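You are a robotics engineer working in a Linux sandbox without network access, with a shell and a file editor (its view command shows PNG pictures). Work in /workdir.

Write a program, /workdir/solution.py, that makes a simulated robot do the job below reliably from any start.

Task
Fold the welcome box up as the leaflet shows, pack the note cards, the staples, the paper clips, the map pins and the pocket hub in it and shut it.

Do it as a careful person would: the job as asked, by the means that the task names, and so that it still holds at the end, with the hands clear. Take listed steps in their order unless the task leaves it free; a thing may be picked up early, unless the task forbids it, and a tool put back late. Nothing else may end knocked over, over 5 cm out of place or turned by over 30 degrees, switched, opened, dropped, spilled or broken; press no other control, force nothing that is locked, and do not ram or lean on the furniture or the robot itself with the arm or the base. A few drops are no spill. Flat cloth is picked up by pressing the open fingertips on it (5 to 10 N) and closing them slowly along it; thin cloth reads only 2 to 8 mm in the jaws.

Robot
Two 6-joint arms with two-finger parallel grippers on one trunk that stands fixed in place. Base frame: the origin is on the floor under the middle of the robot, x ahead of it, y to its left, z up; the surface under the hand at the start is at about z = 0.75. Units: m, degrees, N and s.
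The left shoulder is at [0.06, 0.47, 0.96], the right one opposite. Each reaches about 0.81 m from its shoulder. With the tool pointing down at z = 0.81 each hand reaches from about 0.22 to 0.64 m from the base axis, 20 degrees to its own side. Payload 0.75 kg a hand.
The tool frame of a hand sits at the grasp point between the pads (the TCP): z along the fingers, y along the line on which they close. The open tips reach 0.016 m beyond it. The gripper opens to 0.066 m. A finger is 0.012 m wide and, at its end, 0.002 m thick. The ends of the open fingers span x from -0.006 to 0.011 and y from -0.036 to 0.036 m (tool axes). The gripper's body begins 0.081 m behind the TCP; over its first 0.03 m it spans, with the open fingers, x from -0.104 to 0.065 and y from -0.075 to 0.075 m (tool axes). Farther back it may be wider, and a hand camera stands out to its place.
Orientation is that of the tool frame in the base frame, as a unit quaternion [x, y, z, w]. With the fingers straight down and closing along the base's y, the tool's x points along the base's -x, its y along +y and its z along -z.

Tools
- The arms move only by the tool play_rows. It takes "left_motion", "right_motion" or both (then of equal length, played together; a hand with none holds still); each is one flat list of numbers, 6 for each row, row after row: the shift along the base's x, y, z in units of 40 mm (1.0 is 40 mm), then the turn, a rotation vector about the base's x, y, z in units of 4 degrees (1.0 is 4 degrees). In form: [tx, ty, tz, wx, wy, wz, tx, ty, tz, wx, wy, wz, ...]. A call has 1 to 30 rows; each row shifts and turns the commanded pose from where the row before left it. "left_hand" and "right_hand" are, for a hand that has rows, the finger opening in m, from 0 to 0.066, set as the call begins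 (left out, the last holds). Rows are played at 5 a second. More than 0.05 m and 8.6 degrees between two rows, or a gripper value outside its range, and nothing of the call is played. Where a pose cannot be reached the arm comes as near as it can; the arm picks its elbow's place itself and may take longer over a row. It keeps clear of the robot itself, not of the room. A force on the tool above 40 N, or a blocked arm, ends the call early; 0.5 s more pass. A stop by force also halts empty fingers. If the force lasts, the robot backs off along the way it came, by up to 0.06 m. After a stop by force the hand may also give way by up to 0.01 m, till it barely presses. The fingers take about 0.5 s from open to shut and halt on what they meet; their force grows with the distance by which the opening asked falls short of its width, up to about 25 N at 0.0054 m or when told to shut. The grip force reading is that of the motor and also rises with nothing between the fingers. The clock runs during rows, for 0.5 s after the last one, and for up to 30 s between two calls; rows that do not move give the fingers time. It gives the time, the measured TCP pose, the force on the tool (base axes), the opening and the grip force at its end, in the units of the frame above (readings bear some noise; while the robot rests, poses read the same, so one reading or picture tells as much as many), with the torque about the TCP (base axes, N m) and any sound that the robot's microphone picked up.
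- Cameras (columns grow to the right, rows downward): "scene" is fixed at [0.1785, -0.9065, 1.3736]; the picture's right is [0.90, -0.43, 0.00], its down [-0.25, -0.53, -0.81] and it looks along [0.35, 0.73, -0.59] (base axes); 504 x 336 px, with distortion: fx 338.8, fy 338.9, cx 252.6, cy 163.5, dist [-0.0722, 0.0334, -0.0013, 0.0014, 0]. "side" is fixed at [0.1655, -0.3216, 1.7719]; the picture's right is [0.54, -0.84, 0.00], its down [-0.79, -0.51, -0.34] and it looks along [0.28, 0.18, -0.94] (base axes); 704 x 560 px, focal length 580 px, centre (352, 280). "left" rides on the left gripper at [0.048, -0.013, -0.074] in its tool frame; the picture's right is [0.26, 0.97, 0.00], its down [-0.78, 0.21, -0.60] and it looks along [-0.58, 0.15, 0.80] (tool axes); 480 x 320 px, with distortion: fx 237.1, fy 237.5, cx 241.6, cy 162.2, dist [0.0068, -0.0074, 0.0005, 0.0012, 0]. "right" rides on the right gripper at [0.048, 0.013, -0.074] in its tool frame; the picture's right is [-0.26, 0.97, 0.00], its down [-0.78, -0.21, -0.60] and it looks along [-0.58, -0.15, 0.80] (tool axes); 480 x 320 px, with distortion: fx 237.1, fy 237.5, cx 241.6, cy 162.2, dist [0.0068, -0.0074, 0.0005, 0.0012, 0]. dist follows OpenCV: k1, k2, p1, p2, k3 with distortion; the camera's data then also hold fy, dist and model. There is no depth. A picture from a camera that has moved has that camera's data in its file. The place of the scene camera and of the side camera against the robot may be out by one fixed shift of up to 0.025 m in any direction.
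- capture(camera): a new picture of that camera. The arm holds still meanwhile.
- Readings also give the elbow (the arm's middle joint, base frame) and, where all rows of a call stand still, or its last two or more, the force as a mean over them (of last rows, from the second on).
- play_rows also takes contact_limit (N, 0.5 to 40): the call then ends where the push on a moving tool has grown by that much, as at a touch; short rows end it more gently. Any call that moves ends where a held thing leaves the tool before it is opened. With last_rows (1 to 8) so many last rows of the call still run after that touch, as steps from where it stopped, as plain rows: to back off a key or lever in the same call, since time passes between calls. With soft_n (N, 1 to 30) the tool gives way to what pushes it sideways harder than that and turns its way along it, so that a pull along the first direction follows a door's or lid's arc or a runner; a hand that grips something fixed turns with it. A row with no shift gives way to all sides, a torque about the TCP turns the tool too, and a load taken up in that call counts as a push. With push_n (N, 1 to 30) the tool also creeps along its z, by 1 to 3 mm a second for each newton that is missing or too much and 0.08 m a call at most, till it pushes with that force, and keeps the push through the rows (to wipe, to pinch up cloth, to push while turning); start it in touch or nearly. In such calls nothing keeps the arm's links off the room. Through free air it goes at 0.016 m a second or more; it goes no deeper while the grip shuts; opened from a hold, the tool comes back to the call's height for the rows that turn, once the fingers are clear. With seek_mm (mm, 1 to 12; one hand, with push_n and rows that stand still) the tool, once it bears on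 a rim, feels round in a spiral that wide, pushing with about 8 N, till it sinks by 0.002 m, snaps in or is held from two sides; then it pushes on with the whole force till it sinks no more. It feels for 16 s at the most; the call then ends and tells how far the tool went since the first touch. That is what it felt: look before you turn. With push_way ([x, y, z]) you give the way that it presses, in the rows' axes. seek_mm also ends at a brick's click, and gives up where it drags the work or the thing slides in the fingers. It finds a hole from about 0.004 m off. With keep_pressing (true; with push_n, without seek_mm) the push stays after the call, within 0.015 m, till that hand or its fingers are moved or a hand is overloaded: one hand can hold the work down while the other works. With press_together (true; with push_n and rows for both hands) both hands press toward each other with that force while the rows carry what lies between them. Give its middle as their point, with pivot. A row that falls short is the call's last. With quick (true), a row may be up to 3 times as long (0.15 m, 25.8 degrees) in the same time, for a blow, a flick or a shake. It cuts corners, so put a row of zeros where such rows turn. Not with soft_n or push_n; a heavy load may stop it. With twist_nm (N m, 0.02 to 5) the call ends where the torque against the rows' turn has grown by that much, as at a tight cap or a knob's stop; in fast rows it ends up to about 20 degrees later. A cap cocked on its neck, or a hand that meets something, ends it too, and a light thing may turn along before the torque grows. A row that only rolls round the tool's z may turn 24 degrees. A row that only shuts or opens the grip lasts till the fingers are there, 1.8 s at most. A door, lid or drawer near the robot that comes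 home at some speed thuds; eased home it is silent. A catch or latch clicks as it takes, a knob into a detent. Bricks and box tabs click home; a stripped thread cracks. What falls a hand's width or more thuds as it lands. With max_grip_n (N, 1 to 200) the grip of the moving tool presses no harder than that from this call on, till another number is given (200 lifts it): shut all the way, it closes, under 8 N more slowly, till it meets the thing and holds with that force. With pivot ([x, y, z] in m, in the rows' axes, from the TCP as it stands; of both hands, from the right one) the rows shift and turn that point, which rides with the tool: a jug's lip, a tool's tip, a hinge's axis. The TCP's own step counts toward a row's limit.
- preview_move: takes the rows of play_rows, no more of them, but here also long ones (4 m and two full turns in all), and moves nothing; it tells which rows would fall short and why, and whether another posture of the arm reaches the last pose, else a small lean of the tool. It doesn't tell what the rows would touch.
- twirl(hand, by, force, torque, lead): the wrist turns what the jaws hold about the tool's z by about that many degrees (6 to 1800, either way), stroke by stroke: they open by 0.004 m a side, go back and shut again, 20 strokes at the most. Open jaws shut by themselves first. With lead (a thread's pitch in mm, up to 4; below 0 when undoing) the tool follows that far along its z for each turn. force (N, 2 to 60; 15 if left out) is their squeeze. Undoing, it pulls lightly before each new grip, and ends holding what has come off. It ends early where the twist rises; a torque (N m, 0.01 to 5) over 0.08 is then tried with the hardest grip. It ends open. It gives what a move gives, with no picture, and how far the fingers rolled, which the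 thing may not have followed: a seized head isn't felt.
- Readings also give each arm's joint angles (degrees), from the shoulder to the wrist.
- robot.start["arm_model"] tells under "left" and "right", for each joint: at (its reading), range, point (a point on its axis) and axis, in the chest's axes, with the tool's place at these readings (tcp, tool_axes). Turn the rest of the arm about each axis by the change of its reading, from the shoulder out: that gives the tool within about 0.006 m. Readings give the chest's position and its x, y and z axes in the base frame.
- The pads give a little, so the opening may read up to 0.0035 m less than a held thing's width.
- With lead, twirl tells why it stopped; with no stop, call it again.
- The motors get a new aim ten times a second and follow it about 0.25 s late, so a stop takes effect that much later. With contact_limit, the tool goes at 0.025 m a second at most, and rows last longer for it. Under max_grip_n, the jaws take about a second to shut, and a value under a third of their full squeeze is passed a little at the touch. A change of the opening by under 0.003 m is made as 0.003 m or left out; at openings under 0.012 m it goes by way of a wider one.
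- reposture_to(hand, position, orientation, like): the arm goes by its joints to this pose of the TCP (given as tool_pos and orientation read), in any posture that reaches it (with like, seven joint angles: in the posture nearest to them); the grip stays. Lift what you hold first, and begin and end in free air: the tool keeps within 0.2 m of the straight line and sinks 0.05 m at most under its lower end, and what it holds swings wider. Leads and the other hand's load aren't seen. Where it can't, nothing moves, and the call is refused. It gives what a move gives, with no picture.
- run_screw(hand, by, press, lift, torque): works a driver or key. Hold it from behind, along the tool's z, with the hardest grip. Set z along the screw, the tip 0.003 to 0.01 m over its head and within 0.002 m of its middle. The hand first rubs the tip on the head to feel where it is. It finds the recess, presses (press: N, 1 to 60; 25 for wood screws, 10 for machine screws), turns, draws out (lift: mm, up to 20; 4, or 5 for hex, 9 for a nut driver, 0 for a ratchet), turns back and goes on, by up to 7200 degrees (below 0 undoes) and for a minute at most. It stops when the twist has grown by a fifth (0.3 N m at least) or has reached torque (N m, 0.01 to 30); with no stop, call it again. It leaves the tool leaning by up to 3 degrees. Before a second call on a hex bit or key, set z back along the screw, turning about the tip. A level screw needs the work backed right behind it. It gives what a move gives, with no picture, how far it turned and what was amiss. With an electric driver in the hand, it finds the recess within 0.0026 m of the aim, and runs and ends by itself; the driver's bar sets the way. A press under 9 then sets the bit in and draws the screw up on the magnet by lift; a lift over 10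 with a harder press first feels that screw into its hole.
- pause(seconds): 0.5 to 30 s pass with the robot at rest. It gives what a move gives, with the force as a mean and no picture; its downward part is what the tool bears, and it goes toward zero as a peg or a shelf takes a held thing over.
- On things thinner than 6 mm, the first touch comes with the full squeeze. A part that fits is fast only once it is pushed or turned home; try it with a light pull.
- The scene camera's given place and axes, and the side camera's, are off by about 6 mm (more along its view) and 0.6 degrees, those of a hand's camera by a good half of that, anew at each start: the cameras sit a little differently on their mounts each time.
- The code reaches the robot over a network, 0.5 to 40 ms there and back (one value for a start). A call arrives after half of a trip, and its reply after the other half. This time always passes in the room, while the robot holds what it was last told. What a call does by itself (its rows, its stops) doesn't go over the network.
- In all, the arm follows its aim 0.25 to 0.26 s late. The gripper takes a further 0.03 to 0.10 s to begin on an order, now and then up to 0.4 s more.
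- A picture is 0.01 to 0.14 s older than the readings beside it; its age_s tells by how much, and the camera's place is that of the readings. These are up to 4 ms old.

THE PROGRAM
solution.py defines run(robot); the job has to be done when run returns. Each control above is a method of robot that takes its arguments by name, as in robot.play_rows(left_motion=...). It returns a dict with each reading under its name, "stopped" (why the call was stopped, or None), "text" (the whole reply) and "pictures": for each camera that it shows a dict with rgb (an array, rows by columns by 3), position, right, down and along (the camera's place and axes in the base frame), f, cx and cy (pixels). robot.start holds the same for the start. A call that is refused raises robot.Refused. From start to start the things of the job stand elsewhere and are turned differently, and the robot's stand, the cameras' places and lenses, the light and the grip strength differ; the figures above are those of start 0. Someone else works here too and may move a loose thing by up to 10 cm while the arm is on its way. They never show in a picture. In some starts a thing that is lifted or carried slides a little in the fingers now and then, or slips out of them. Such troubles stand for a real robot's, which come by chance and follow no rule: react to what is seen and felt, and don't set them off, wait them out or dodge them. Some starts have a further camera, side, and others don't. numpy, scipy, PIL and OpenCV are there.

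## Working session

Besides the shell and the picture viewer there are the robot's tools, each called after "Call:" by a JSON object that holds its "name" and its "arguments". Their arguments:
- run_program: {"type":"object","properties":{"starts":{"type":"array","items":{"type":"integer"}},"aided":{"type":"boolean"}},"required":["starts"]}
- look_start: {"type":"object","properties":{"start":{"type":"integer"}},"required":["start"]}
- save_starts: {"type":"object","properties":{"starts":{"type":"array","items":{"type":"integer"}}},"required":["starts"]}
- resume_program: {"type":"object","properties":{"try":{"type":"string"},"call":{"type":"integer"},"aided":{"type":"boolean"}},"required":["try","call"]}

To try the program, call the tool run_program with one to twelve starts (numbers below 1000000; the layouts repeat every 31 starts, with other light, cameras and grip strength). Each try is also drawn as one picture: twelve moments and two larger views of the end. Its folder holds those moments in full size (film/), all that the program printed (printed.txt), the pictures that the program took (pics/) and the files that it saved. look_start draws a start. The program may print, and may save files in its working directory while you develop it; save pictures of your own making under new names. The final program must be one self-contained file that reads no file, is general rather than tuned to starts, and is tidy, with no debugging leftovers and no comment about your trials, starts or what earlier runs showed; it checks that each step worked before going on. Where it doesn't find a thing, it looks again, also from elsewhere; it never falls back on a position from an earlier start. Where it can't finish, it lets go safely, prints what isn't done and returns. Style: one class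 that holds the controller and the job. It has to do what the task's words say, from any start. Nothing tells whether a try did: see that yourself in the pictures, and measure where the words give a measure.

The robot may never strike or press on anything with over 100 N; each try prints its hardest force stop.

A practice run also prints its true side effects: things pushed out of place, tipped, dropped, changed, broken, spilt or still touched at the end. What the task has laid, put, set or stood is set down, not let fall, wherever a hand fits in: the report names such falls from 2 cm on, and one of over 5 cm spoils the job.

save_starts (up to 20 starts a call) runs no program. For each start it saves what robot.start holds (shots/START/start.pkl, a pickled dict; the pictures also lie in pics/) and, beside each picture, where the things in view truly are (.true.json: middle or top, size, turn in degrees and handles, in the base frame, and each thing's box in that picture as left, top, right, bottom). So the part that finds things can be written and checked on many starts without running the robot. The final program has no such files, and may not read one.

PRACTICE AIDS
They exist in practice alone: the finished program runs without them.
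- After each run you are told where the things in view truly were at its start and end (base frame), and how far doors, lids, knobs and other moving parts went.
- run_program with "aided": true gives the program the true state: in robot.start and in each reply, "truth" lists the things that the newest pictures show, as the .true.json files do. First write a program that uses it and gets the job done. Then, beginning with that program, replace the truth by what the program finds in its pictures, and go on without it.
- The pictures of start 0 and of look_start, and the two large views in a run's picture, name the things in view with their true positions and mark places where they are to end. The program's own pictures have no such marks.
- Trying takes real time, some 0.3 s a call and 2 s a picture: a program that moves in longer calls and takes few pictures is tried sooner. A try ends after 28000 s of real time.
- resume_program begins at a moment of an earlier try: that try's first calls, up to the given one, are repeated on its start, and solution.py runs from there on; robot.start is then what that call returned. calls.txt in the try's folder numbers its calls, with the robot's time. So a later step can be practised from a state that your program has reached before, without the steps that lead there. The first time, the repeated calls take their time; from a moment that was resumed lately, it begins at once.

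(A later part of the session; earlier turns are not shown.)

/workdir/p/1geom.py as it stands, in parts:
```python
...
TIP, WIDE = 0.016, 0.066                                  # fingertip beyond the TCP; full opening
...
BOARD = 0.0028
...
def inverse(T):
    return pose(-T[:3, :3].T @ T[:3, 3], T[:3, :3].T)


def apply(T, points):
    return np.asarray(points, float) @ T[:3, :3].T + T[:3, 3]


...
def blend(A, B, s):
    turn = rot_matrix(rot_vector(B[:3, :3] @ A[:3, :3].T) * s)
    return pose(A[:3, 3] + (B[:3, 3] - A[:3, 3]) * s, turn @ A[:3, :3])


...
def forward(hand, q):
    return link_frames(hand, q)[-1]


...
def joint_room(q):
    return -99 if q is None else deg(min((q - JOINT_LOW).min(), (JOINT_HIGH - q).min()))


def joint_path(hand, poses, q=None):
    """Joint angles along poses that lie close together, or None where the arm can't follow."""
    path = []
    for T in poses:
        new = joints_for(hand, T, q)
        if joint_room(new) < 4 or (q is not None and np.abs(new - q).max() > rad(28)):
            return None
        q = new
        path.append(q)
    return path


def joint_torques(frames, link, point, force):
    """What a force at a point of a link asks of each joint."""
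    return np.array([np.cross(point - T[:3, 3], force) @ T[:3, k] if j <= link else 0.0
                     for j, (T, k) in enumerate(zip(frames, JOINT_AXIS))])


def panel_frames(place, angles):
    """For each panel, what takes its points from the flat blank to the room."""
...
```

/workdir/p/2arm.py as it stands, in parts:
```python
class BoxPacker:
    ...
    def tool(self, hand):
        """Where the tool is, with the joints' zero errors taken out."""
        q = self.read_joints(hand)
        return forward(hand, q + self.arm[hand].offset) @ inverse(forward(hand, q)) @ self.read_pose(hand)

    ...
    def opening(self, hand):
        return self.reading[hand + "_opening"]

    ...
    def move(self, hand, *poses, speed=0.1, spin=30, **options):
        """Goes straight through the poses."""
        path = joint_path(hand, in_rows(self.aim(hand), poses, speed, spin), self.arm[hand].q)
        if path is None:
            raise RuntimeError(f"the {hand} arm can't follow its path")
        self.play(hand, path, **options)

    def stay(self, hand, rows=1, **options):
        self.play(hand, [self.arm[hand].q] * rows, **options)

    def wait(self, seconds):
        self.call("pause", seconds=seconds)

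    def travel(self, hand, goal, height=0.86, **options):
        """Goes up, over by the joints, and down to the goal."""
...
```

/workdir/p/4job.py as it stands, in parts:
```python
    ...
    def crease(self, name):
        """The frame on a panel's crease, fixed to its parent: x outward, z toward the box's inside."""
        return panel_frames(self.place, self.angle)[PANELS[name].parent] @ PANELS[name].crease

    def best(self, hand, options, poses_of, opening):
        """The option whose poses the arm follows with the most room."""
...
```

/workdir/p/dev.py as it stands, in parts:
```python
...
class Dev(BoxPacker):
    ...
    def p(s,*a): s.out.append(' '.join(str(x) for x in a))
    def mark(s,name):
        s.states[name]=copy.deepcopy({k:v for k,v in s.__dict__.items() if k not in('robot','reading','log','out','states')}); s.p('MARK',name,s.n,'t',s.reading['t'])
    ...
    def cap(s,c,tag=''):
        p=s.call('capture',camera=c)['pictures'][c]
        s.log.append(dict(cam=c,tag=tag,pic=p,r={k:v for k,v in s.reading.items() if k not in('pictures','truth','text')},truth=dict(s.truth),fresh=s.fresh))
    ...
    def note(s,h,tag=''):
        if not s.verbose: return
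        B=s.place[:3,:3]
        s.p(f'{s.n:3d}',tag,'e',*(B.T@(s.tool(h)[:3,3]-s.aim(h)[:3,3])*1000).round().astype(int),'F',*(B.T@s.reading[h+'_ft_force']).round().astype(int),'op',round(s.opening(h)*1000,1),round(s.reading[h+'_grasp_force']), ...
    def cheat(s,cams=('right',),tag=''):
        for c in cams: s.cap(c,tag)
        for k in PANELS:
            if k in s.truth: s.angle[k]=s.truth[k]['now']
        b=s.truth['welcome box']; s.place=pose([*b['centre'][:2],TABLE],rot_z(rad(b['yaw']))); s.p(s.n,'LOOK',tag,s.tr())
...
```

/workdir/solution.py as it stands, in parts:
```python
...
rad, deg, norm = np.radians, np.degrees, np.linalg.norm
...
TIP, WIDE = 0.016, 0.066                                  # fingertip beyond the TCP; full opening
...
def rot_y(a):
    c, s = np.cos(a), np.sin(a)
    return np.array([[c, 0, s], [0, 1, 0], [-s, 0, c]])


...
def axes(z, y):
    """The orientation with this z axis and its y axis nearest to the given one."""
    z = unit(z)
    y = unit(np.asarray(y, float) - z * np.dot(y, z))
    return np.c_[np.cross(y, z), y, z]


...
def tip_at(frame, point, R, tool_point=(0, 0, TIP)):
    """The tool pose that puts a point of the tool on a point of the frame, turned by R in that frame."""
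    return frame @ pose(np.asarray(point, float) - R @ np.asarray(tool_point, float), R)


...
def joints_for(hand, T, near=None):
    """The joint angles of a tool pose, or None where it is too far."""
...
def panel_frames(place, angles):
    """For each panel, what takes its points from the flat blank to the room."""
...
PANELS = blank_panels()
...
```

```bash
cd /workdir && cat p/4job.py p/dev.py p/x.py show.py
```

```text
    # ------------------------------------------------------------------ folding

    def crease(self, name):
        """The frame on a panel's crease, fixed to its parent: x outward, z toward the box's inside."""
        return panel_frames(self.place, self.angle)[PANELS[name].parent] @ PANELS[name].crease

    def best(self, hand, options, poses_of, opening):
        """The option whose poses the arm follows with the most room."""
        rated = []
        for option in options:
            poses = poses_of(option)
            path = joint_path(hand, in_rows(poses[0], poses, 0.2, 40))
            if path is not None:
                room = min(joint_room(q) for q in path)
                rated.append((min(room, 25) - 0.02 * deg(np.abs(path[0] - self.arm[hand].q).sum()), option))
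        if not rated:
            raise RuntimeError(f"the {hand} hand can't get there")
        return max(rated, key=lambda pair: pair[0])[1]

    def pinch(self, name, length, tilt, lean=-3.6, grip=8):
        """One finger pins the card beside the crease; the other takes the panel by its edge and rolls it up."""
        hand, frame, angle = "right", self.crease(name), self.angle[name]
        edge = length * np.cos(rad(angle)) + BOARD / 2 * np.sin(rad(angle))
        pin = max(edge - 0.0625, -0.02)

        def stance(side, x, opening, tilt, z=0.0):
            R = rot_y(-rad(tilt)) @ axes((0, 0, -1), (side, 0, 0))
            return tip_at(frame, (x, 0, BOARD / 2 + z), R, (0, -side * opening / 2, TIP))

        side = self.best(hand, (1, -1), lambda s: [stance(s, pin, WIDE, 0, 0.06), stance(s, pin, WIDE, 0),
                                                   stance(s, pin, 0.04, tilt)], WIDE)
        span = edge - pin
        lift = max(0, span * np.sin(rad(-lean)) - BOARD)
        self.travel(hand, stance(side, pin, WIDE, lean, 0.012 + length * np.sin(rad(angle))), 0.8,
                    opening=WIDE, max_grip_n=200)
        self.move(hand, stance(side, pin, span + 0.0035, lean, lift), speed=0.04, opening=span + 0.0035)
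        self.move(hand, stance(side, pin - 0.0045, span + 0.0035, lean, lift), speed=0.01, force=(0, 0, -2))
        self.stay(hand, 2, force=(0, 0, -20))
        self.note(hand, "pressed")
        self.move(hand, stance(side, pin, span, 0), spin=3, opening=0.035 if angle < 20 else 0, max_grip_n=grip)
        self.note(hand, "closed")
        for step in np.linspace(0, tilt, 5)[1:]:
            span = self.opening(hand)
            pin = np.clip(apply(inverse(frame) @ self.tool(hand), (0, -side * span / 2, TIP))[0], pin - 0.005, -0.001)
            self.move(hand, stance(side, pin, span, step), spin=8 if angle < 20 else 15,
                      force=(0, 0, -20 + 0.2 * step))
            self.note(hand, f"tilt {step:.0f} pin {pin:.4f}")
            if self.reading[hand + "_grasp_force"] < 1.5:
                break
        else:
            self.wait(4)
        self.move(hand, stance(side, pin, WIDE, step), speed=0.06, opening=WIDE, max_grip_n=200, force=(0, 0, -8))
        self.move(hand, stance(side, pin, WIDE, step / 2), stance(side, pin, WIDE, 0), spin=35)
        self.move(hand, stance(side, pin, WIDE, 0, 0.06), force=(0, 0, 0))

    def roll(self, name, length, goal):
        """Sets the shut fingertips on a standing panel's edge and takes it round and down to this angle."""
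        hand, frame, angle = "right", self.crease(name), self.angle[name]

        def stance(side, a, z=0.0):
            corner = rot_y(-rad(a)) @ (length, 0, -BOARD / 2 * np.clip((a - 90) / 10, -1, 1))
            return tip_at(frame, corner + (0, 0, z), axes((0, 0, -1), (0, side, 0)))

        side = self.best(hand, (1, -1), lambda s: [stance(s, angle), stance(s, goal)], 0)
        self.travel(hand, stance(side, angle, 0.012), 0.825, opening=0.012, max_grip_n=200)
        self.move(hand, stance(side, angle), speed=0.04)
        arc = [stance(side, a) for a in np.linspace(angle, goal, 10)]
        self.move(hand, *arc[:4], speed=0.03, force=(0, 0, -8))
        self.note(hand, "roll")
        self.move(hand, *arc[4:], speed=0.03)
        self.wait(8)
        self.note(hand, f"rolled {goal}")
        self.move(hand, *[stance(side, a, 0.002) for a in np.linspace(goal, goal * self.keep, 5)],
                  stance(side, goal * self.keep, 0.03), speed=0.06, force=(0, 0, 0))

    def drag(self, point, shift):
        """Slides the box by pressing on it at this point of its floor."""
        hand = "right"
        start = apply(self.place, (*point, BOARD))
        way = start - SHOULDER[hand]
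        down = tip_at(pose(), start, rot_z(np.arctan2(way[1], way[0])) @ DOWN)
        shift = np.r_[shift, 0]
        self.travel(hand, pose((0, 0, 0.015)) @ down, opening=0.02)
        self.move(hand, down, speed=0.04)
        self.stay(hand, 2, force=(0, 0, -9))
        self.move(hand, pose(shift) @ down, speed=0.05, force=(0, 0, -9) + 4.5 * unit(shift))
        self.stay(hand, 2, force=(0, 0, -9))
        self.move(hand, pose(shift + (0, 0, 0.07)) @ down, force=(0, 0, 0))


import pickle, copy, time, traceback
np.set_printoptions(precision=4,suppress=True,linewidth=200)
KNOWN=('taken','stopped','text','t','truth','pictures','chest position','chest axes','arm_model')
CAL={29:dict(right=[0.63,0.11,-0.25,-1.46,0.15,-1.07],left=[0.29,-0.29,0.37,-0.76,-0.44,-1.85]),20:dict(right=[0.44,-0.03,-0.02,-1.37,0.13,-1.0],left=[1.95,-1.1,0.94,-3.43,3.29,-2.6])}
def short(k): return ''.join(w[0] for w in k.split())
class Dev(BoxPacker):
    def __init__(s,robot,state=None):
        super().__init__(robot); s.log=[]; s.truth={}; s.n=0; s.out=[]; s.states={}; s.verbose=True
        if state: s.__dict__.update(pickle.load(open(f'/workdir/runs/{state[0]}/states.pkl','rb'))[state[1]])
        s.take(robot.start)
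    def p(s,*a): s.out.append(' '.join(str(x) for x in a))
    def mark(s,name):
        s.states[name]=copy.deepcopy({k:v for k,v in s.__dict__.items() if k not in('robot','reading','log','out','states')}); s.p('MARK',name,s.n,'t',s.reading['t'])
    def call(s,control,**a):
        s.n+=1; return s.take(super().call(control,**a))
    def take(s,r):
        s.fresh=set()
        for t in r.get('truth') or []:
            k=t['name'].replace('welcome box ',''); s.truth[k]=t; s.fresh.add(k)
        if r.get('stopped'): s.p(s.n,'STOP',r['stopped'])
        for k in r:
            if k not in KNOWN and not k.startswith(('left_','right_')) and 'allow a turn' not in k and k!='stops so far': s.p(s.n,'NOTE',k,':',r[k])
        return r
    def cap(s,c,tag=''):
        p=s.call('capture',camera=c)['pictures'][c]
        s.log.append(dict(cam=c,tag=tag,pic=p,r={k:v for k,v in s.reading.items() if k not in('pictures','truth','text')},truth=dict(s.truth),fresh=s.fresh))
    def tr(s):
        b=s.truth['welcome box']
        return ' '.join(map(str,['box',*b['centre'][:2],round(b['yaw']),f"tilt{b['tilt']}" if b['tilt'] else '',*[short(k)+'='+str(round(t['now'])) for k,t in s.truth.items() if abs(t.get('now',0))>0.7 and k in s.fresh]]))
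    def note(s,h,tag=''):
        if not s.verbose: return
        B=s.place[:3,:3]
        s.p(f'{s.n:3d}',tag,'e',*(B.T@(s.tool(h)[:3,3]-s.aim(h)[:3,3])*1000).round().astype(int),'F',*(B.T@s.reading[h+'_ft_force']).round().astype(int),'op',round(s.opening(h)*1000,1),round(s.reading[h+'_grasp_force']),s.tr())
    def cheat(s,cams=('right',),tag=''):
        for c in cams: s.cap(c,tag)
        for k in PANELS:
            if k in s.truth: s.angle[k]=s.truth[k]['now']
        b=s.truth['welcome box']; s.place=pose([*b['centre'][:2],TABLE],rot_z(rad(b['yaw']))); s.p(s.n,'LOOK',tag,s.tr())
    def watch(s,h,pc,tgt):
        l=unit(np.array(tgt)-pc); y=unit(np.cross([0,0,1],l)); R=axes(l,y)@rot_y(rad(24))
        s.travel(h,pose(np.array(pc)-R@[0.048,0,-0.074],R),0.95,opening=WIDE)
    def begin(s,n):
        for h in SHOULDER: s.arm[h].offset=rad(CAL[n][h]); s.sync(h)
        s.cheat(('side',))
def run(robot):
    t0=time.time(); d=Dev(robot,STATE)
    try: job(d)
    except Exception: d.p(traceback.format_exc()[-700:])
    d.p('real',round(time.time()-t0),'calls',d.n)
    pickle.dump(d.log,open('log.pkl','wb')); pickle.dump(d.states,open('states.pkl','wb')); open('out.txt','w').write('\n'.join(d.out)+'\n')
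STATE=('018_start29','dragged')
def job(d):
    hand='right'
    for name,L,dl,N,w in(('right side',.0475,-.45,5,5),('left side',.0475,-.45,5,8),('inner wall',.0471,-.9,5,5),('left lid wing',.04,-.45,7,5),('lid flap',.0387,0,5,5)):
        frame=d.crease(name); pin=max(L-0.0615,-0.02); span=L-pin; lean=-deg(BOARD/span)+dl
        def stance(side, x, opening, tilt, z=0.0):
            R = rot_y(-rad(tilt)) @ axes((0, 0, -1), (side, 0, 0))
            return tip_at(frame, (x, 0, BOARD / 2 + z), R, (0, -side * opening / 2, TIP))
        side = d.best(hand, (1, -1), lambda s: [stance(s, pin, WIDE, 0, 0.06), stance(s, pin, WIDE, 0),stance(s, pin, 0.04, 24)], WIDE)
        d.travel(hand, stance(side, pin-.002, span+0.004, lean, 0.02), 0.8, opening=span+0.004, max_grip_n=200); d.cap(hand)
        d.move(hand, stance(side, pin-.002, span+0.004, lean), speed=0.04)
        d.move(hand, *[stance(side, pin, span, lean)] * 3, force=(0, 0, -20))
        d.stay(hand, opening=span - 0.022, max_grip_n=N); d.note(hand,f'{name} {dl} {N} {w}'); d.p(frame[:3,:3].T@d.reading['right_moment'])
        o=[]; pin=apply(inverse(frame)@d.tool(hand),(0,-side*d.opening(hand)/2,TIP))[0]
        for t in (0,8,12,15,18,21,24):
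            d.move(hand, stance(side, pin, d.opening(hand), t), spin=w if t else 2.5)
            a=d.truth[name]['now']; T=inverse(frame)@d.tool(hand); ww=d.opening(hand)
            b=rot_y(rad(a))@apply(T,(0,side*ww/2,TIP))
            o.append(f"[{a} n{b[2]*1000:.1f} w{ww*1000:.1f} {d.reading['right_grasp_force']:.0f}]")
            if d.reading['right_grasp_force']<1: break
        d.p(*o)
        d.move(hand,stance(side,pin,ww,t,0.03),force=(0,0,0),opening=ww+0.004); d.cheat()
    d.mark('first')
import sys,glob,pickle,cv2,numpy as np
runs=sorted(glob.glob('runs/*')); a=sys.argv[1:]
run=[r for r in runs if a[0] in r][-1] if a and a[0]!='-' else runs[-1]
print(run); print(open(run+'/out.txt').read())
L=pickle.load(open(run+'/log.pkl','rb'))
if len(a)>1: L=[e for e in L if e['cam'] in a[1]]
ims=[]; cv2.imwrite('v/a.png',np.zeros((8,8,3),np.uint8))
if not L: sys.exit()
for i,e in enumerate(L):
    im=e['pic']['rgb']
    if e['cam']=='left': im=im[::-1,::-1].copy()
    im=cv2.resize(im,(480,320),interpolation=cv2.INTER_AREA); im=np.clip(im*(230/np.percentile(im,98)),0,255).astype(np.uint8)
    cv2.putText(im,f"{i} {e['cam']} {e['tag']}",(4,16),0,0.55,(255,0,0),2); ims.append(im)
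n=3 if len(ims)<=9 else 4
while len(ims)%n: ims.append(ims[0]*0)
im=np.vstack([np.hstack(ims[i:i+n]) for i in range(0,len(ims),n)])
cv2.imwrite('v/a.png',cv2.resize(im,None,fx=1320/im.shape[1],fy=1320/im.shape[1],interpolation=cv2.INTER_AREA)[...,::-1])
```

View /workdir/start0/pics/000_side.png

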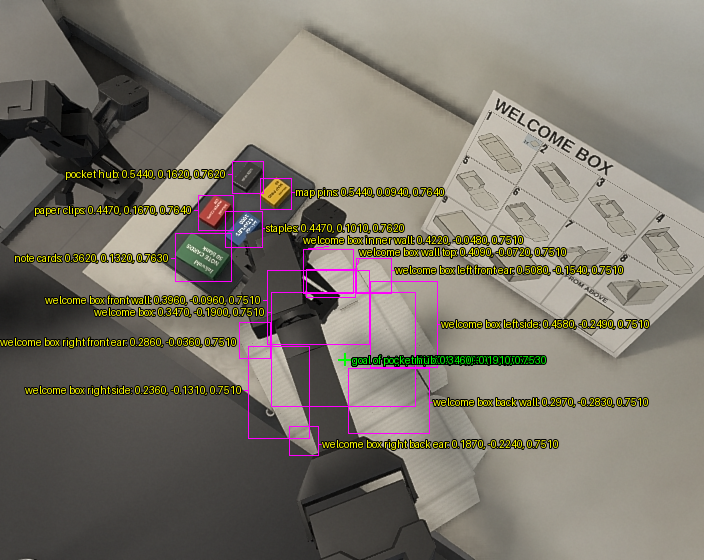

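View /workdir/v/b.png

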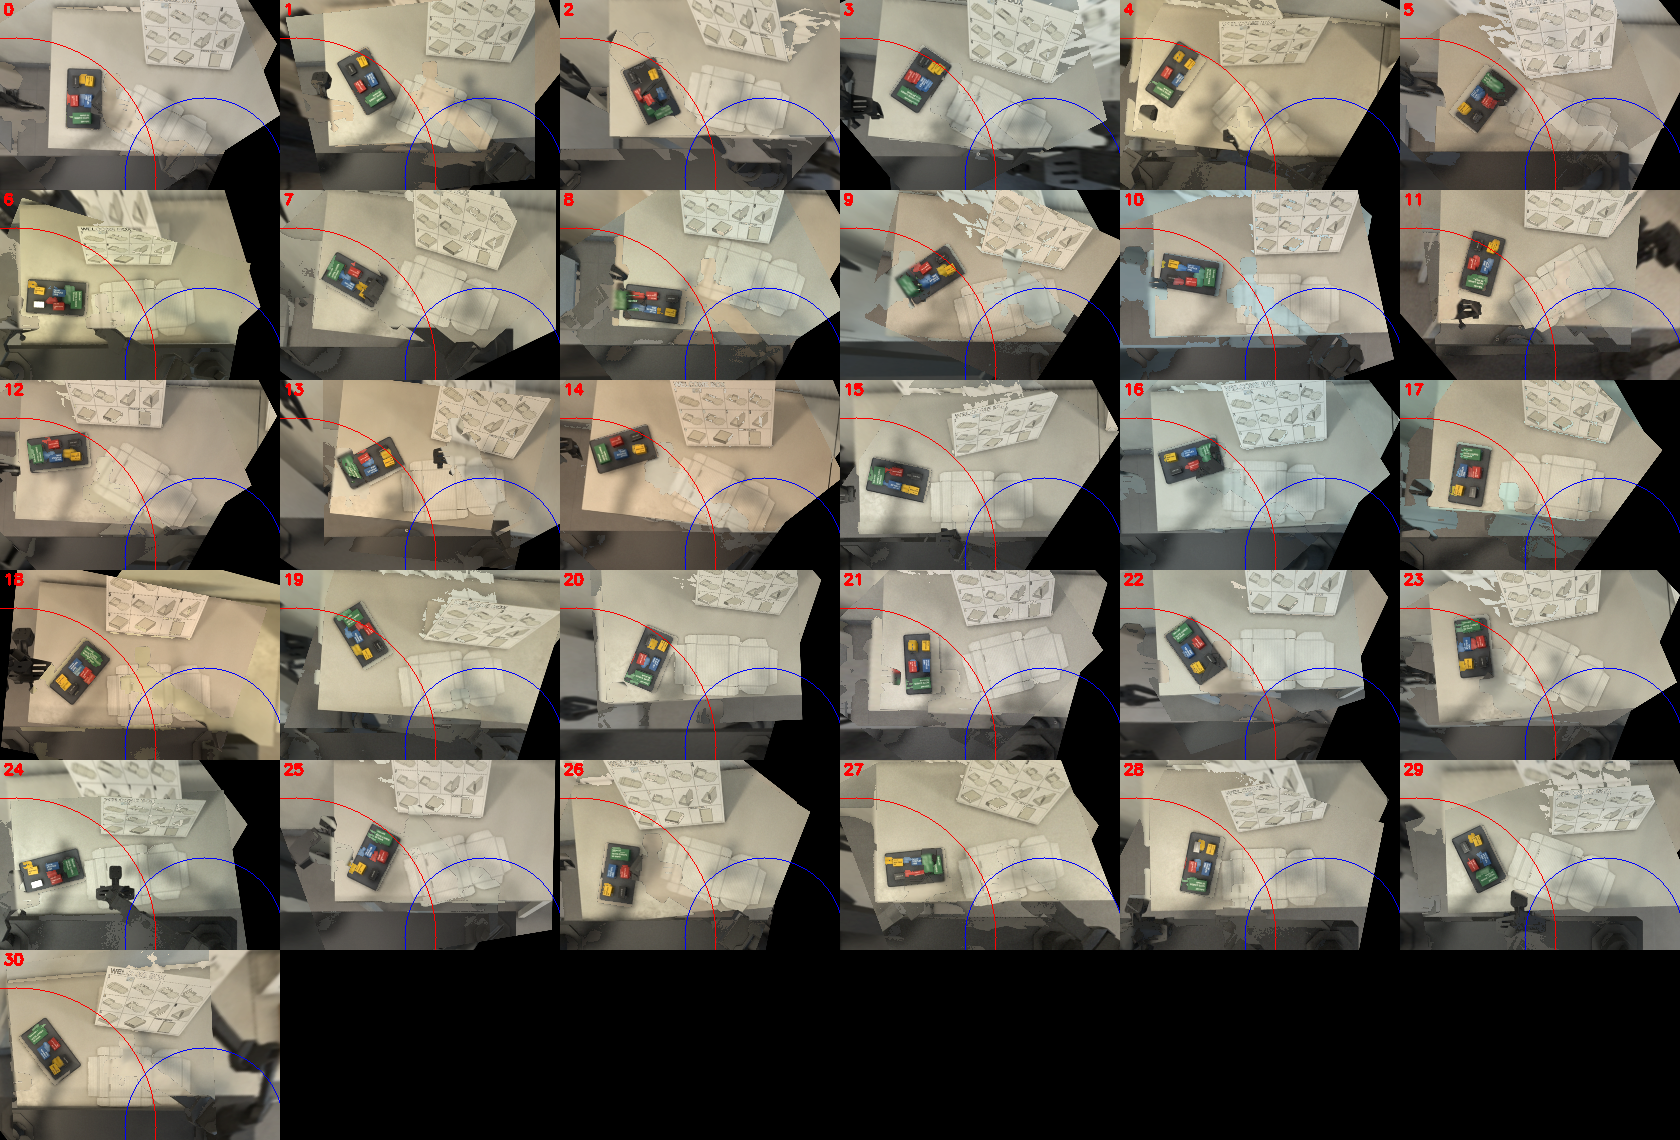

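```bash
cd /workdir && ls v src shots/29 shots/29/pics && python3 -c "
import json
for t in json.load(open('shots/29/pics/000_side.true.json')): print(t)
" | cut -c1-600; cat src/flat.py
```

```text
shots/29:
pics
start.pkl

shots/29/pics:
000_left.json
000_left.png
000_left.true.json
000_right.json
000_right.png
000_right.true.json
000_scene.json
000_scene.png
000_scene.true.json
000_side.json
000_side.png
000_side.true.json

src:
ctl.py
dev.py
e1.py
e2.py
e3.py
e4.py
flat.py
kin.py

v:
a.png
b.png
cal_005_start20.pkl
cal_005_start29.pkl
m0.png
m16.png
m24.png
m8.png
time_s
things
from scipy.optimize import least_squares
TH=0.0028
HALF=[[(0,-0.1835),(0.039,-0.1835)],[(0.041,-0.1868),(0.072,-0.1868)],[(0.074,-0.1835),(0.0954,-0.1835),(0.0987,-0.141)],
 [(0.1045,-0.1395),(0.1374,-0.1395),(0.1475,-0.1187),(0.1475,-0.08)],[(0.149,-0.078),(0.149,0.078)],[(0.1475,0.08),(0.1475,0.113),(0.137,0.132),(0.112,0.132)],
 [(0.1087,0.139),(0.121,0.1494),(0.131,0.1643),(0.137,0.1785),(0.137,0.259),(0.098,0.274)],[(0.0918,0.2835),(0.08,0.321),(0,0.321)]]
DARK=[((0.039,-0.0765),(0.073,-0.0765),0.0047),((0.1034,-0.131),(0.1034,-0.081),0.0023),((0.1027,0.079),(0.1027,0.129),0.0036)]
CREASE=[((0.1015,-0.075),(0.1015,0.075)),((0,0.0816),(0.097,0.0816)),((0,0.1291),(0.093,0.1291)),((0,0.2823),(0.088,0.2823)),((0.0968,0.14),(0.0968,0.27)),((0.107,0.0782),(0.145,0.0782)),((0.107,-0.0782),(0.145,-0.0782)),((0,-0.0816),(0.034,-0.0816))]
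def flat_segments(step=0.015):
    S=[]
    def add(a,b,kind,w,idx):
        a=np.array(a);b=np.array(b);n=max(1,int(round(np.linalg.norm(b-a)/step)))
        t=unit(b-a); nrm=np.array([t[1],-t[0]])
        for sg in (1,-1):
            m=np.array([sg,1])
            for i in range(n):
                S.append((*((a+(b-a)*i/n)*m),*((a+(b-a)*(i+1)/n)*m),*(nrm*m),kind,w,idx))
    k=0
    for ch in HALF:
        for a,b in zip(ch,ch[1:]): add(a,b,0,0,k); k+=1
    for a,b,w in DARK: add(a,b,1,w,k); k+=1
    for a,b in CREASE: add(a,b,2,0.005,k); k+=1
    return np.array(S)
SEG=flat_segments()
def sample(img,uv):
    sh=uv.shape[:-1]; uv=uv.reshape(sh[0],-1,2).astype(np.float32)
    return cv2.remap(img,uv[...,0],uv[...,1],cv2.INTER_LINEAR,borderValue=np.nan).reshape(sh)
from scipy.ndimage import gaussian_filter1d as g1
def logimg(c,hand=True):
    g=c.rgb.astype(np.float32).mean(2); L=np.log(g+8)
    if hand:
        gb=cv2.GaussianBlur(g,(0,0),1.2)
        dark=(gb<0.3*np.percentile(gb,85)).astype(np.uint8)
        dark=cv2.morphologyEx(dark,cv2.MORPH_OPEN,np.ones((9,9),np.uint8))
        L[cv2.dilate(dark,np.ones((7,7),np.uint8))>0]=np.nan
    return L
def responses(c,L,T,B,rng):
    z=np.full((len(SEG),1),TH)
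    A=app(B,np.c_[SEG[:,0:2],z]);E=app(B,np.c_[SEG[:,2:4],z]);M=(A+E)/2
    N=np.c_[SEG[:,4:6],0*z]@B[:3,:3].T
    view=T[:3,3]-M; view/=np.linalg.norm(view,axis=1)[:,None]
    face=(view*N).sum(1)
    dz=np.where(SEG[:,6]==0,np.where(face>0,-TH*0.5,0),np.where(SEG[:,6]==1,0,0))
    for X in (A,E,M): X[:,2]+=dz
    a=c.proj(A,T);e=c.proj(E,T);m=c.proj(M,T)
    t=e-a;n=np.c_[t[:,1],-t[:,0]];n/=np.linalg.norm(n,axis=1)[:,None]+1e-9
    sc=((c.proj(M+N*0.001,T)-m)*n).sum(1); n*=np.sign(sc)[:,None]; sc=np.abs(sc)*1000
    o=np.arange(-rng-6,rng+6.01,0.5); s=np.linspace(-0.45,0.45,9)
    uv=m[:,None,None]+o[None,:,None,None]*n[:,None,None]+s[None,None,:,None]*t[:,None,None]
    p=sample(L,uv).mean(2)
    R=np.zeros_like(p)
    k=SEG[:,6]
    R[k==0]=-g1(p[k==0],1.6,axis=1,order=1,truncate=3)*8
    R[k==1]=g1(p[k==1],3,axis=1,order=2,truncate=3.5)*25
    R[k==2]=g1(p[k==2]-np.nanmean(L),4,axis=1,order=2,truncate=3)*60
    R[k==1]=g1(p[k==1]-np.nanmean(L),3,axis=1,order=2,truncate=3.5)*25
    R=R[:,12:-12]; o=o[12:-12]
    ok=np.isfinite(R[:,len(o)//2])&(app(inv(T),M)[:,2]>0.03)
    return M,m,n,o,np.nan_to_num(R),ok,face
def peaks(R,o,sig):
    pk=(R[:,1:-1]>R[:,:-2])&(R[:,1:-1]>=R[:,2:])&(R[:,:-2]!=0)&(R[:,2:]!=0)
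    W=R[:,1:-1]*pk*np.exp(-0.5*(o[1:-1]/sig)**2)
    i=W.argmax(1)+1; j=np.arange(len(R)); a,b,c=R[j,i-1],R[j,i],R[j,i+1]
    return o[i]+0.25*(a-c)/np.minimum(a-2*b+c,-1e-9),np.where(W.max(1)>0,b,0)
def nudge(T,x): return pose(T[:3,3]+x[:3],rotm(x[3:])@T[:3,:3])
def fit_cam(c,B,T0=None,hand=True,search=True):
    L=logimg(c,hand); T0=c.T if T0 is None else T0; T=T0
    if search:
        M,m,n,o,R,ok,_=responses(c,L,T,B,45)
        R=g1(np.clip(R,0,0.15),2,axis=1); best=-1
        g=np.arange(-32,32.1,1.5); D=np.stack(np.meshgrid(g,g),-1).reshape(-1,2); mc=m-[240,110]
        for ro in rad(np.arange(-7,7.1,1)):
          for sc in (-0.04,-0.02,0,0.02,0.04):
            off=D@n.T+((np.c_[-mc[:,1],mc[:,0]]*ro+mc*sc)*n).sum(1)
            v=R[np.arange(len(R)),np.clip(np.round((off-o[0])*2).astype(int),0,len(o)-1)].sum(1)
            if v.max()>best: best=v.max(); bo=off[v.argmax()]
        f=lambda x: np.r_[(((c.proj(M,nudge(T0,x))-m)*n).sum(1)-bo)[ok]/3,x[:3]/0.01,x[3:]/0.1]
        x=least_squares(f,np.zeros(6)).x; T=nudge(T0,x)
    else: x=np.zeros(6)
    for rng in (7,5,3,2.5):
        M,m,n,o,R,ok,face=responses(c,L,T,B,rng)
        d,st=peaks(R,o,rng*0.7); ok&=st>0.03
        w=np.minimum(st/0.1,1)*np.where(SEG[:,6]==2,0.7,1)*np.where((SEG[:,6]==0)&(face>0.1),0.4,1)
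        for it in range(3):
            e=((c.proj(M,nudge(T0,x))-m)*n).sum(1)-d
            ww=w/np.sqrt(1+(e/(rng*0.25))**2)
            f=lambda x: np.r_[((((c.proj(M,nudge(T0,x))-m)*n).sum(1)-d)*ww)[ok]/0.5,x[:3]/0.015,x[3:]/0.1]
            x=least_squares(f,x,method='lm').x
        T=nudge(T0,x)
    e=((c.proj(M,T)-m)*n).sum(1)-d; ok&=np.abs(e)<1.5
    return T,dict(P=app(inv(B),M)[ok],uv=(m+n*d[:,None])[ok],n=n[ok],w=w[ok],e=e[ok],seg=SEG[ok],face=face[ok])
def draw(c,T,B,z=1):
    im=cv2.resize(c.rgb,None,fx=z,fy=z,interpolation=cv2.INTER_CUBIC).copy()
    for s in SEG:
        P=app(B,[[s[0],s[1],TH],[s[2],s[3],TH]])
        if app(inv(T),P)[:,2].min()<0.03: continue
        p=(((c.proj(P,T)+0.5)*z-0.5)*16).astype(int)
        cv2.line(im,tuple(map(int,p[0])),tuple(map(int,(p[0]+p[1])//2)),(255,0,0),1,cv2.LINE_AA,4)
    return im
```

```bash
cd /workdir && ls runs/019_start29; cat runs/019_start29/out.txt runs/021_start29/out.txt | cut -c1-400; python3 -c "
import json
for t in json.load(open('shots/29/pics/000_scene.true.json'))['things']: print(t)
" | cut -c1-420 | head -8
```

```text
calls.txt
film
film.png
log.pkl
out.txt
pics
printed.txt
solution.py
states.pkl
 14 1 -2.8 10 -0.014 e 2 -1 0 F 1 2 17 op 59.8 8 box 0.419 -0.203 161 
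[0.0 n-1.3 A1.7 w59.8 8] [2.4 n-1.3 A1.7 w59.8 8] [4.7 n-1.6 A1.5 w59.8 10] [7.3 n-1.5 A1.8 w59.8 9] [9.9 n-1.5 A1.8 w59.5 9] [12.3 n-1.5 A1.8 w59.5 8] [15.2 n-1.7 A1.7 w59.2 10]
22 LOOK  box 0.419 -0.204 161 
 27 -1 -2.8 10 -0.014 e 2 0 0 F 2 3 15 op 58.5 8 box 0.419 -0.203 161 
[0.0 n-1.4 A1.5 w58.5 8] [2.6 n-1.3 A1.8 w58.5 8] [5.1 n-1.5 A1.5 w58.5 9] [7.2 n-1.3 A1.8 w58.5 8] [10.0 n-1.3 A1.8 w58.1 9] [12.1 n-1.5 A1.7 w58.1 10] [14.5 n-1.3 A1.9 w57.8 9]
35 LOOK  box 0.419 -0.204 162 
 39 1 -3.4 10 -0.014 e 5 0 1 F 4 1 17 op 54.4 0 box 0.418 -0.204 162 
[0.0 n-1.2 A1.8 w54.4 0]
41 LOOK  box 0.419 -0.204 162 
 45 1 -3.4 5 -0.014 e 7 0 0 F 5 2 16 op 55.8 5 box 0.416 -0.202 162 
[-0.0 n-1.4 A1.6 w55.8 5] [2.1 n-1.5 A1.7 w55.8 5] [4.8 n-1.7 A1.7 w55.8 5] [7.1 n-1.8 A1.8 w55.8 4] [9.2 n-2.0 A1.6 w55.4 4] [11.5 n-2.1 A1.7 w55.4 3] [13.5 n-1.7 A1.9 w55.4 4] [0.3 n11.6 A1.8 w53.0 0]
54 LOOK  box 0.418 -0.203 162 
 58 1 -3.4 10 -0.003 e 1 0 0 F 1 1 16 op 49.6 9 box 0.417 -0.203 162 
[0.3 n-1.4 A1.7 w49.6 9] [2.1 n-1.6 A1.5 w49.6 9] [4.1 n-1.4 A1.8 w49.6 9] [6.4 n-1.7 A1.6 w49.6 9] [8.4 n-1.6 A1.7 w49.6 8] [10.3 n-1.7 A1.7 w49.3 9] [12.6 n-1.4 A2.0 w49.3 8] [14.5 n-1.7 A1.7 w49.3 8]
67 LOOK  box 0.417 -0.204 162 
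 71 1 -3.4 3 -0.014 e 6 0 0 F 3 1 19 op 57.5 3 box 0.416 -0.203 162 
[0.5 n-2.1 A1.3 w57.5 3] [2.2 n-1.1 A1.7 w54.7 3] [4.2 n-1.5 A1.5 w54.7 4] [6.8 n-1.4 A1.6 w54.7 4] [8.9 n-1.5 A1.7 w54.7 3] [11.2 n-1.2 A1.8 w54.7 3] [12.7 n-1.0 A1.6 w54.7 2] [0.9 n10.7 A2.0 w53.0 0]
80 LOOK  box 0.417 -0.205 162  rs=1
real 96 calls 80
 15 right side -0.45 5 5 e 3 -1 0 F 1 -1 16 op 59.5 7 box 0.419 -0.202 161 
[ 0.0944  0.3709 -0.08  ]
[3.3 n-1.3 w59.2 7] [12.4 n-0.9 w59.2 6] [0.0 n10.9 w46.6 0]
20 LOOK  box 0.415 -0.203 162 
 25 left side -0.45 5 8 e -3 3 1 F -2 1 14 op 57.5 5 box 0.416 -0.203 162 
[0.0411 0.0029 0.12  ]
[2.6 n-1.1 w57.5 4] [0.0 n7.5 w44.2 1]
29 LOOK  box 0.416 -0.204 162 
 34 inner wall -0.9 5 5 e 2 -3 0 F 1 0 14 op 56.4 3 box 0.417 -0.203 162 
[-0.0756 -0.3821 -0.04  ]
[1.2 n0.1 w55.8 7] [5.8 n4.6 w55.8 6] [8.0 n6.7 w55.4 5] [9.6 n8.7 w55.1 4] [11.2 n10.2 w55.1 4] [12.8 n11.8 w54.7 3] [-0.0 n17.3 w38.4 0]
43 LOOK  box 0.416 -0.203 162 
Traceback (most recent call last):
  File "solution.py", line 466, in run
    try: job(d)
         ~~~^^^
  File "solution.py", line 478, in job
    side = d.best(hand, (1, -1), lambda s: [stance(s, pin, WIDE, 0, 0.06), stance(s, pin, WIDE, 0),stance(s, pin, 0.04, 24)], WIDE)
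  File "solution.py", line 346, in best
    raise RuntimeError(f"the {hand} hand can't get there")
RuntimeError: the right hand can't get there

real 54 calls 43
{'name': 'welcome box', 'centre': [0.407, -0.18, 0.751], 'size': [0.203, 0.163, 0.003], 'yaw': 160.0, 'tilt': 0, 'foot_top_z': [0.75, 0.753], 'box': [212, 158, 284, 211]}
{'name': 'note cards', 'centre': [0.367, 0.118, 0.763], 'size': [0.088, 0.054, 0.018], 'yaw': 119.0, 'tilt': 0, 'foot_top_z': [0.754, 0.772], 'box': [180, 126, 205, 145]}
{'name': 'welcome box inside', 'top': [0.406, -0.181, 0.753], 'size': [0.176, 0.126], 'yaw': 160.0}
{'name': 'staples', 'centre': [0.456, 0.13, 0.762], 'size': [0.064, 0.036, 0.017], 'yaw': -156.0, 'tilt': 0, 'foot_top_z': [0.754, 0.771], 'box': [200, 116, 218, 131]}
{'name': 'paper clips', 'centre': [0.426, 0.189, 0.764], 'size': [0.054, 0.038, 0.02], 'yaw': -151.0, 'tilt': 0, 'foot_top_z': [0.754, 0.774], 'box': [187, 112, 203, 126]}
{'name': 'map pins', 'centre': [0.545, 0.169, 0.764], 'size': [0.048, 0.036, 0.02], 'yaw': -158.0, 'tilt': 0, 'foot_top_z': [0.754, 0.774], 'box': [215, 102, 230, 115]}
{'name': 'pocket hub', 'centre': [0.514, 0.229, 0.762], 'size': [0.056, 0.034, 0.017], 'yaw': -152.0, 'tilt': 0, 'foot_top_z': [0.754, 0.771], 'box': [201, 98, 215, 110]}
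{'name': 'welcome box right front ear', 'centre': [0.326, -0.036, 0.751], 'handles': [[0.338, -0.016, 0.751]], 'moves': 'turns', 'axis': [0.94, -0.34, 0.0], 'pivot': [0.315, -0.063, 0.751], 'now': -0.0, 'shut_open': [90.0, 0.0], 'box': [197, 160, 212, 176]}
```

```bash
cd /workdir && cat > t5.py <<'E'
exec(open('solution.py').read())
st=pickle.load(open('runs/018_start29/states.pkl','rb'))['dragged']
print(st['angle'], st['place'])
fr=panel_frames(st['place'],st['angle'])['lid']@PANELS['left lid wing'].crease
for side in (1,-1):
  for tilt in (0,12,24):
    R = rot_y(-rad(tilt)) @ axes((0, 0, -1), (side, 0, 0))
    T=tip_at(fr,(-.02,0,0),R,(0,-side*.033,TIP)); q=joints_for('right',T); print(T[:3,3],None if q is None else deg(q))
L=pickle.load(open('runs/021_start29/log.pkl','rb'))
for k,t in L[-1]['truth'].items(): print(k,t.get('now'),t.get('shut_open'))
E
python3 t5.py
```

```text
{'floor': 0.0, 'front wall': 0.0, 'wall top': 0.0, 'inner wall': -0.0, 'back wall': 0.0, 'lid': -0.0, 'lid flap': 0.0, 'right side': 0.0, 'right front ear': -0.0, 'right back ear': 0.0, 'right lid wing': 0.0, 'left side': 0.1, 'left front ear': -0.0, 'left back ear': 0.0, 'left lid wing': 0.0} [[-0.9455 -0.3256  0.      0.42  ]
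 [ 0.3256 -0.9455  0.     -0.203 ]
 [ 0.      0.      1.      0.75  ]
 [ 0.      0.      0.      1.    ]]
[ 0.4525 -0.4458  0.7674] [  3.5257  28.8517 110.2687   0.      40.8796 112.5257]
[ 0.4487 -0.4445  0.7739] [  6.373   23.5101 120.2604 -11.797   25.8347 125.5326]
[ 0.4437 -0.4428  0.7794] [  9.9252  20.2707 129.3554 -51.8027  14.4966 167.6844]
[ 0.4525 -0.4458  0.7674] [  3.5257  28.8517 110.2687   0.      40.8796 -67.4743]
[ 0.4487 -0.4445  0.7739] [  6.373   23.5101 120.2604 -11.797   25.8347 -54.4674]
[ 0.4437 -0.4428  0.7794] [  9.9252  20.2707 129.3554 -51.8027  14.4966 -12.3156]
welcome box None None
note cards None None
inside None None
staples None None
paper clips None None
map pins None None
pocket hub None None
right front ear 0.0 [90.0, 0.0]
right side 0.0 [90.0, 0.0]
right back ear 0.0 [90.0, 0.0]
front wall -0.0 [90.0, 0.0]
goods tray None None
wall top 0.2 [90.0, 0.0]
inner wall -0.0 [90.0, 0.0]
back wall 0.0 [90.0, 0.0]
right lid wing 0.0 [90.0, 0.0]
left side 0.0 [90.0, 0.0]
left back ear 0.0 [90.0, 0.0]
lid -0.0 [90.0, 0.0]
left front ear 0.0 [90.0, 0.0]
left lid wing 0.0 [90.0, 0.0]
box leaflet None None
```

```bash
cd /workdir && sed -n '/^STATE/,$p' runs/019_start29/solution.py; cat src/e4.py | head -60; cat runs/018_start29/out.txt runs/020_start29/out.txt | cut -c1-150
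```

```text
STATE=('018_start29','dragged')
def job(d):
    hand='right'; name='right side'
    for side,lean,N,pin,st in [(1,-2.8,10,-.014,2),(-1,-2.8,10,-.014,2),(1,-3.4,10,-.014,2),(1,-3.4,5,-.014,2),(1,-3.4,10,-.003,2),(1,-3.4,3,-.014,2)]:
        frame=d.crease(name)
        def stance(side, x, opening, tilt, z=0.0):
            R = rot_y(-rad(tilt)) @ axes((0, 0, -1), (side, 0, 0))
            return tip_at(frame, (x, 0, BOARD / 2 + z), R, (0, -side * opening / 2, TIP))
        span=0.0475-pin
        d.travel(hand, stance(side, pin, span+0.004, lean, 0.02), 0.8, opening=span+0.004, max_grip_n=200)
        d.move(hand, stance(side, pin, span+0.004, lean), speed=0.04)
        d.move(hand, *[stance(side, pin, span, lean)] * 3, force=(0, 0, -20))
        d.stay(hand, opening=span - 0.008, max_grip_n=N); d.note(hand,f'{side} {lean} {N} {pin}')
        o=[]
        for t in np.arange(lean,12,st):
            if t>lean: d.move(hand, stance(side, pin, d.opening(hand), t), spin=8)
            a=d.truth[name]['now']; T=inverse(frame)@d.tool(hand); w=d.opening(hand)
            b=rot_y(rad(a))@apply(T,(0,side*w/2,TIP))
            o.append(f"[{a} n{b[2]*1000:.1f} A{apply(T,(0,-side*w/2,TIP))[2]*1000:.1f} w{w*1000:.1f} {d.reading['right_grasp_force']:.0f}]")
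            if d.reading['right_grasp_force']<1 or a>13.5: break
        d.p(*o)
        d.move(hand,stance(side,pin,w,t,0.03),force=(0,0,0),opening=w+0.004); d.cheat()
def make(robot): return Dev(robot,CAL[29],('/workdir/runs/015_start29/states.pkl','pre'))
def job(d):
    h='right'
    R=frame([0,0,-1],[-1,0,0])@Rz(np.pi); B=d.box()
    def K(a,r,n=0): return at(B,np.array([0.1015,0,0.0015])+Ry(-rad(a))@[r,0,n],Ry(rad(90-a))@R)
    d.go(h,[K(110,0.08),K(90,0.08)],hand=0.04,max_grip_n=200); d.cap(h)
    for a,w,rep in((90,0,1),(90,0,4),(90,10,1),(90,30,1),(90,120,1)):
        B=d.box(); ph=d.truth['right side']['now']
        a0=max(55,ph); n=0.018*np.sin(rad(ph-a0))
        d.go(h,[K(a0,0.07,n),K(a0,0.018,n)],hand=0.03)
        d.go(h,[K(a0,0.018,n*(1-i/4)) for i in range(5)],hand=0.0)
        d.go(h,([K(x,0.018) for x in np.linspace(a0,a,3)])*rep,w=40); d.st(h,f'a {a}'); m=B[:3,:3].T@d.r[h+'_moment']
        for i in range(0,w,30): d.take(d.rb.pause(seconds=min(30,w))); d.p(B[:3,:3].T@d.r[h+'_moment'],d.truth['right side']['now'])
        d.go(h,[K(a,0.018,-0.015),K(a,0.07,-0.015)],hand=0.066); d.st(h,'open'); d.p(m,B[:3,:3].T@d.r[h+'_moment'])
    d.take(d.rb.pause(seconds=30)); d.st(h,'wait'); B=d.box()
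    d.go(h,[at(B,[0.095,0,0.07],R)]*3+[at(B,[0.095,0,0.035],R),at(B,[0.125,0,0.025],R),at(B,[0.135,0,0.003],R)],hand=0); d.st(h,'flat')
    d.go(h,[at(B,[0.125,0,0.025],R),at(B,[0.095,0,0.035],R),at(B,[0.095,0,0.07],R)]); d.st(h,'back')
3 LOOK  box 0.407 -0.18 160 
10 LOOK  box 0.42 -0.203 161 
MARK dragged 10 t 13.5
 15 tilt 5 pin -0.0127 e 0 -1 0 F 1 1 12 op 61.2 8 box 0.419 -0.203 161  rs=10
 16 tilt 13 pin -0.0127 e -1 0 0 F 1 0 10 op 53.7 0 box 0.418 -0.203 161 
20 LOOK right side box 0.42 -0.203 161 
 25 tilt 5 pin -0.0144 e 0 0 0 F 1 2 14 op 61.9 9 box 0.42 -0.203 161  rs=10
 26 tilt 13 pin -0.0144 e -2 1 0 F 0 1 7 op 53.0 0 box 0.418 -0.203 162 
30 LOOK right side box 0.42 -0.203 161 
 35 tilt 5 pin -0.0131 e 0 0 0 F 1 1 12 op 61.9 8 box 0.418 -0.203 162  rs=10
 36 tilt 13 pin -0.0131 e -1 0 0 F 0 1 8 op 54.1 0 box 0.418 -0.203 162 
40 LOOK right side box 0.419 -0.204 162 
 45 tilt 5 pin -0.0123 e 0 0 0 F 0 2 12 op 60.5 9 box 0.418 -0.203 162  rs=10
 46 tilt 13 pin -0.0123 e -1 0 0 F 0 1 9 op 52.4 0 box 0.417 -0.203 162  rs=1
50 LOOK right side box 0.419 -0.204 162  rs=1
 55 tilt 5 pin -0.0146 e 0 0 0 F 2 2 13 op 62.6 7 box 0.418 -0.204 162  rs=11
 56 tilt 13 pin -0.0145 e 0 1 0 F 1 2 9 op 54.1 0 box 0.419 -0.204 162  rs=3
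60 LOOK right side box 0.421 -0.204 162  rs=3
 63 roll e 4 5 -7 F 0 0 -2 op 12.2 0 box 0.421 -0.205 162  rs=3
 65 rolled 148 e 2 4 -3 F 2 4 1 op 12.2 0 box 0.421 -0.205 162  rs=3
67 LOOK right side box 0.421 -0.205 162  rs=3
MARK right side 67 t 119.0
77 LOOK left side box 0.419 -0.204 162 
87 LOOK left side box 0.419 -0.204 162 
98 LOOK left side box 0.416 -0.204 162  ls=5
109 LOOK left side box 0.408 -0.203 162  ls=10
124 LOOK left side box 0.4 -0.202 163  ls=25
131 LOOK left side box 0.397 -0.202 163  ls=21
MARK left side 131 t 242.6
real 238 calls 131
 14 pressed e 5 -2 0 F 2 0 14 op 66.0 1 box 0.42 -0.203 161 
 15 closed e 2 -1 0 F 3 1 14 op 57.8 9 box 0.42 -0.203 161  rs=3
 16 tilt 11 pin -0.0102 e -2 -1 -1 F -1 -1 7 op 45.9 0 box 0.417 -0.203 162 
20 LOOK right side box 0.42 -0.203 162 
 24 pressed e -4 1 0 F -4 -3 9 op 66.0 0 box 0.42 -0.203 162 
 25 closed e -2 2 0 F -5 -2 12 op 58.1 7 box 0.42 -0.203 162  ls=3
 26 tilt 11 pin -0.0109 e 4 1 -1 F 1 0 15 op 44.2 0 box 0.422 -0.203 161 
30 LOOK left side box 0.418 -0.202 162 
Traceback (most recent call last):
  File "solution.py", line 466, in run
    try: job(d)
         ~~~^^^
  File "solution.py", line 473, in job
    d.pinch(name,L,44,lean,N); d.cheat(tag=name)
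    ~~~~~~~^^^^^^^^^^^^^^^^^^
  File "solution.py", line 359, in pinch
    side = self.best(hand, (1, -1), lambda s: [stance(s, pin, WIDE, 0, 0.06), stance(s, pin, WIDE, 0),
  File "solution.py", line 346, in best
    raise RuntimeError(f"the {hand} hand can't get there")
RuntimeError: the right hand can't get there

real 23 calls 30
```

```bash
cd /workdir && python3 - <<'E'
import re
s=open('p/1geom.py').read()
a=s.index('def joint_path'); b=s.index('def joint_torques')
s=s[:a]+'''def joint_path(hand, poses, q=None):
    """Joint angles along poses, with more rows where the wrist swings; None where the arm can't follow."""
    path = []
    for T in poses:
        goals = [T]
        while goals:
            new = joints_for(hand, goals[-1], q)
            if joint_room(new) < 4 or len(goals) > 4:
                return None
            if q is not None and np.abs(new - q).max() > rad(10):
                goals.append(blend(forward(hand, q), goals[-1], 0.5))
            else:
                q = new
                path.append(q)
                goals.pop()
    return path


'''+s[b:]
open('p/1geom.py','w').write(s)
E
cat > p/x.py <<'E'
STATE=('018_start29','dragged')
def job(d):
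    hand='right'
    for name,L,dl,N,bias,y,top in(('right side',.0475,-.2,10,0,0,45),('left side',.0475,-.2,10,3,0.04,45),('inner wall',.0471,-.2,10,0,0,45),('right lid wing',.04,-.2,13,0,0,45),('left lid wing',.04,-.2,8,3,0,30),('lid flap',.0387,-.2,12,3,0,30)):
      try:
        frame=d.crease(name); pin=max(L-0.0615,-0.016); span=L-pin; lean=-deg(BOARD/span)+dl
        def stance(side, x, opening, tilt, z=0.0):
            R = rot_y(-rad(tilt)) @ axes((0, 0, -1), (side, 0, 0))
            return tip_at(frame, (x, -y, BOARD / 2 + z), R, (0, -side * opening / 2, TIP))
        side = d.best(hand, (1, -1), lambda s: [stance(s, pin, WIDE, 0, 0.06), stance(s, pin, WIDE, 0),stance(s, pin, 0.04, top)], WIDE)
        d.travel(hand, stance(side, pin, span+0.004, lean, 0.02), 0.84, opening=span+0.004, max_grip_n=200); d.cap(hand)
        d.move(hand, stance(side, pin, span+0.004, lean), speed=0.04)
        d.move(hand, *[stance(side, pin, span, lean)] * 3, force=(0, 0, -20))
        d.stay(hand, opening=span - 0.022, max_grip_n=N); d.note(hand,f'{name} {dl} {N} {bias} M{(frame[:3,:3].T@d.reading["right_moment"])[1]:.2f}')
        o=[]
        for t in [*np.arange(lean+2,20,2),*np.arange(22,top,4)]:
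            d.move(hand, stance(side, pin, d.opening(hand), t), spin=8,force=(0,0,-20)-bias*frame[:3,0])
            a=d.truth[name]['now']+(d.truth['wall top']['now'] if name=='inner wall' else 0); T=inverse(frame)@d.tool(hand); ww=d.opening(hand)
            b=rot_y(rad(a))@apply(T,(0,side*ww/2,TIP))
            o.append(f"[{a:.0f} {b[2]*1000:.1f} {ww*1000:.1f} {d.reading['right_grasp_force']:.0f}]")
            if d.reading['right_grasp_force']<1: break
        else: d.wait(5)
        d.p(*o[2:])
        d.move(hand, stance(side, pin, WIDE, t), speed=0.06, opening=WIDE, max_grip_n=200, force=(0, 0, -8))
        d.move(hand, stance(side, pin, WIDE, t / 2), stance(side, pin, WIDE, 0), spin=35)
        d.move(hand, stance(side, pin, WIDE, 0, 0.06), force=(0, 0, 0)); d.cheat()
      except RuntimeError as e: d.p(name,e)
    d.mark('first')
E
./mk
```

```text
(no output)
```

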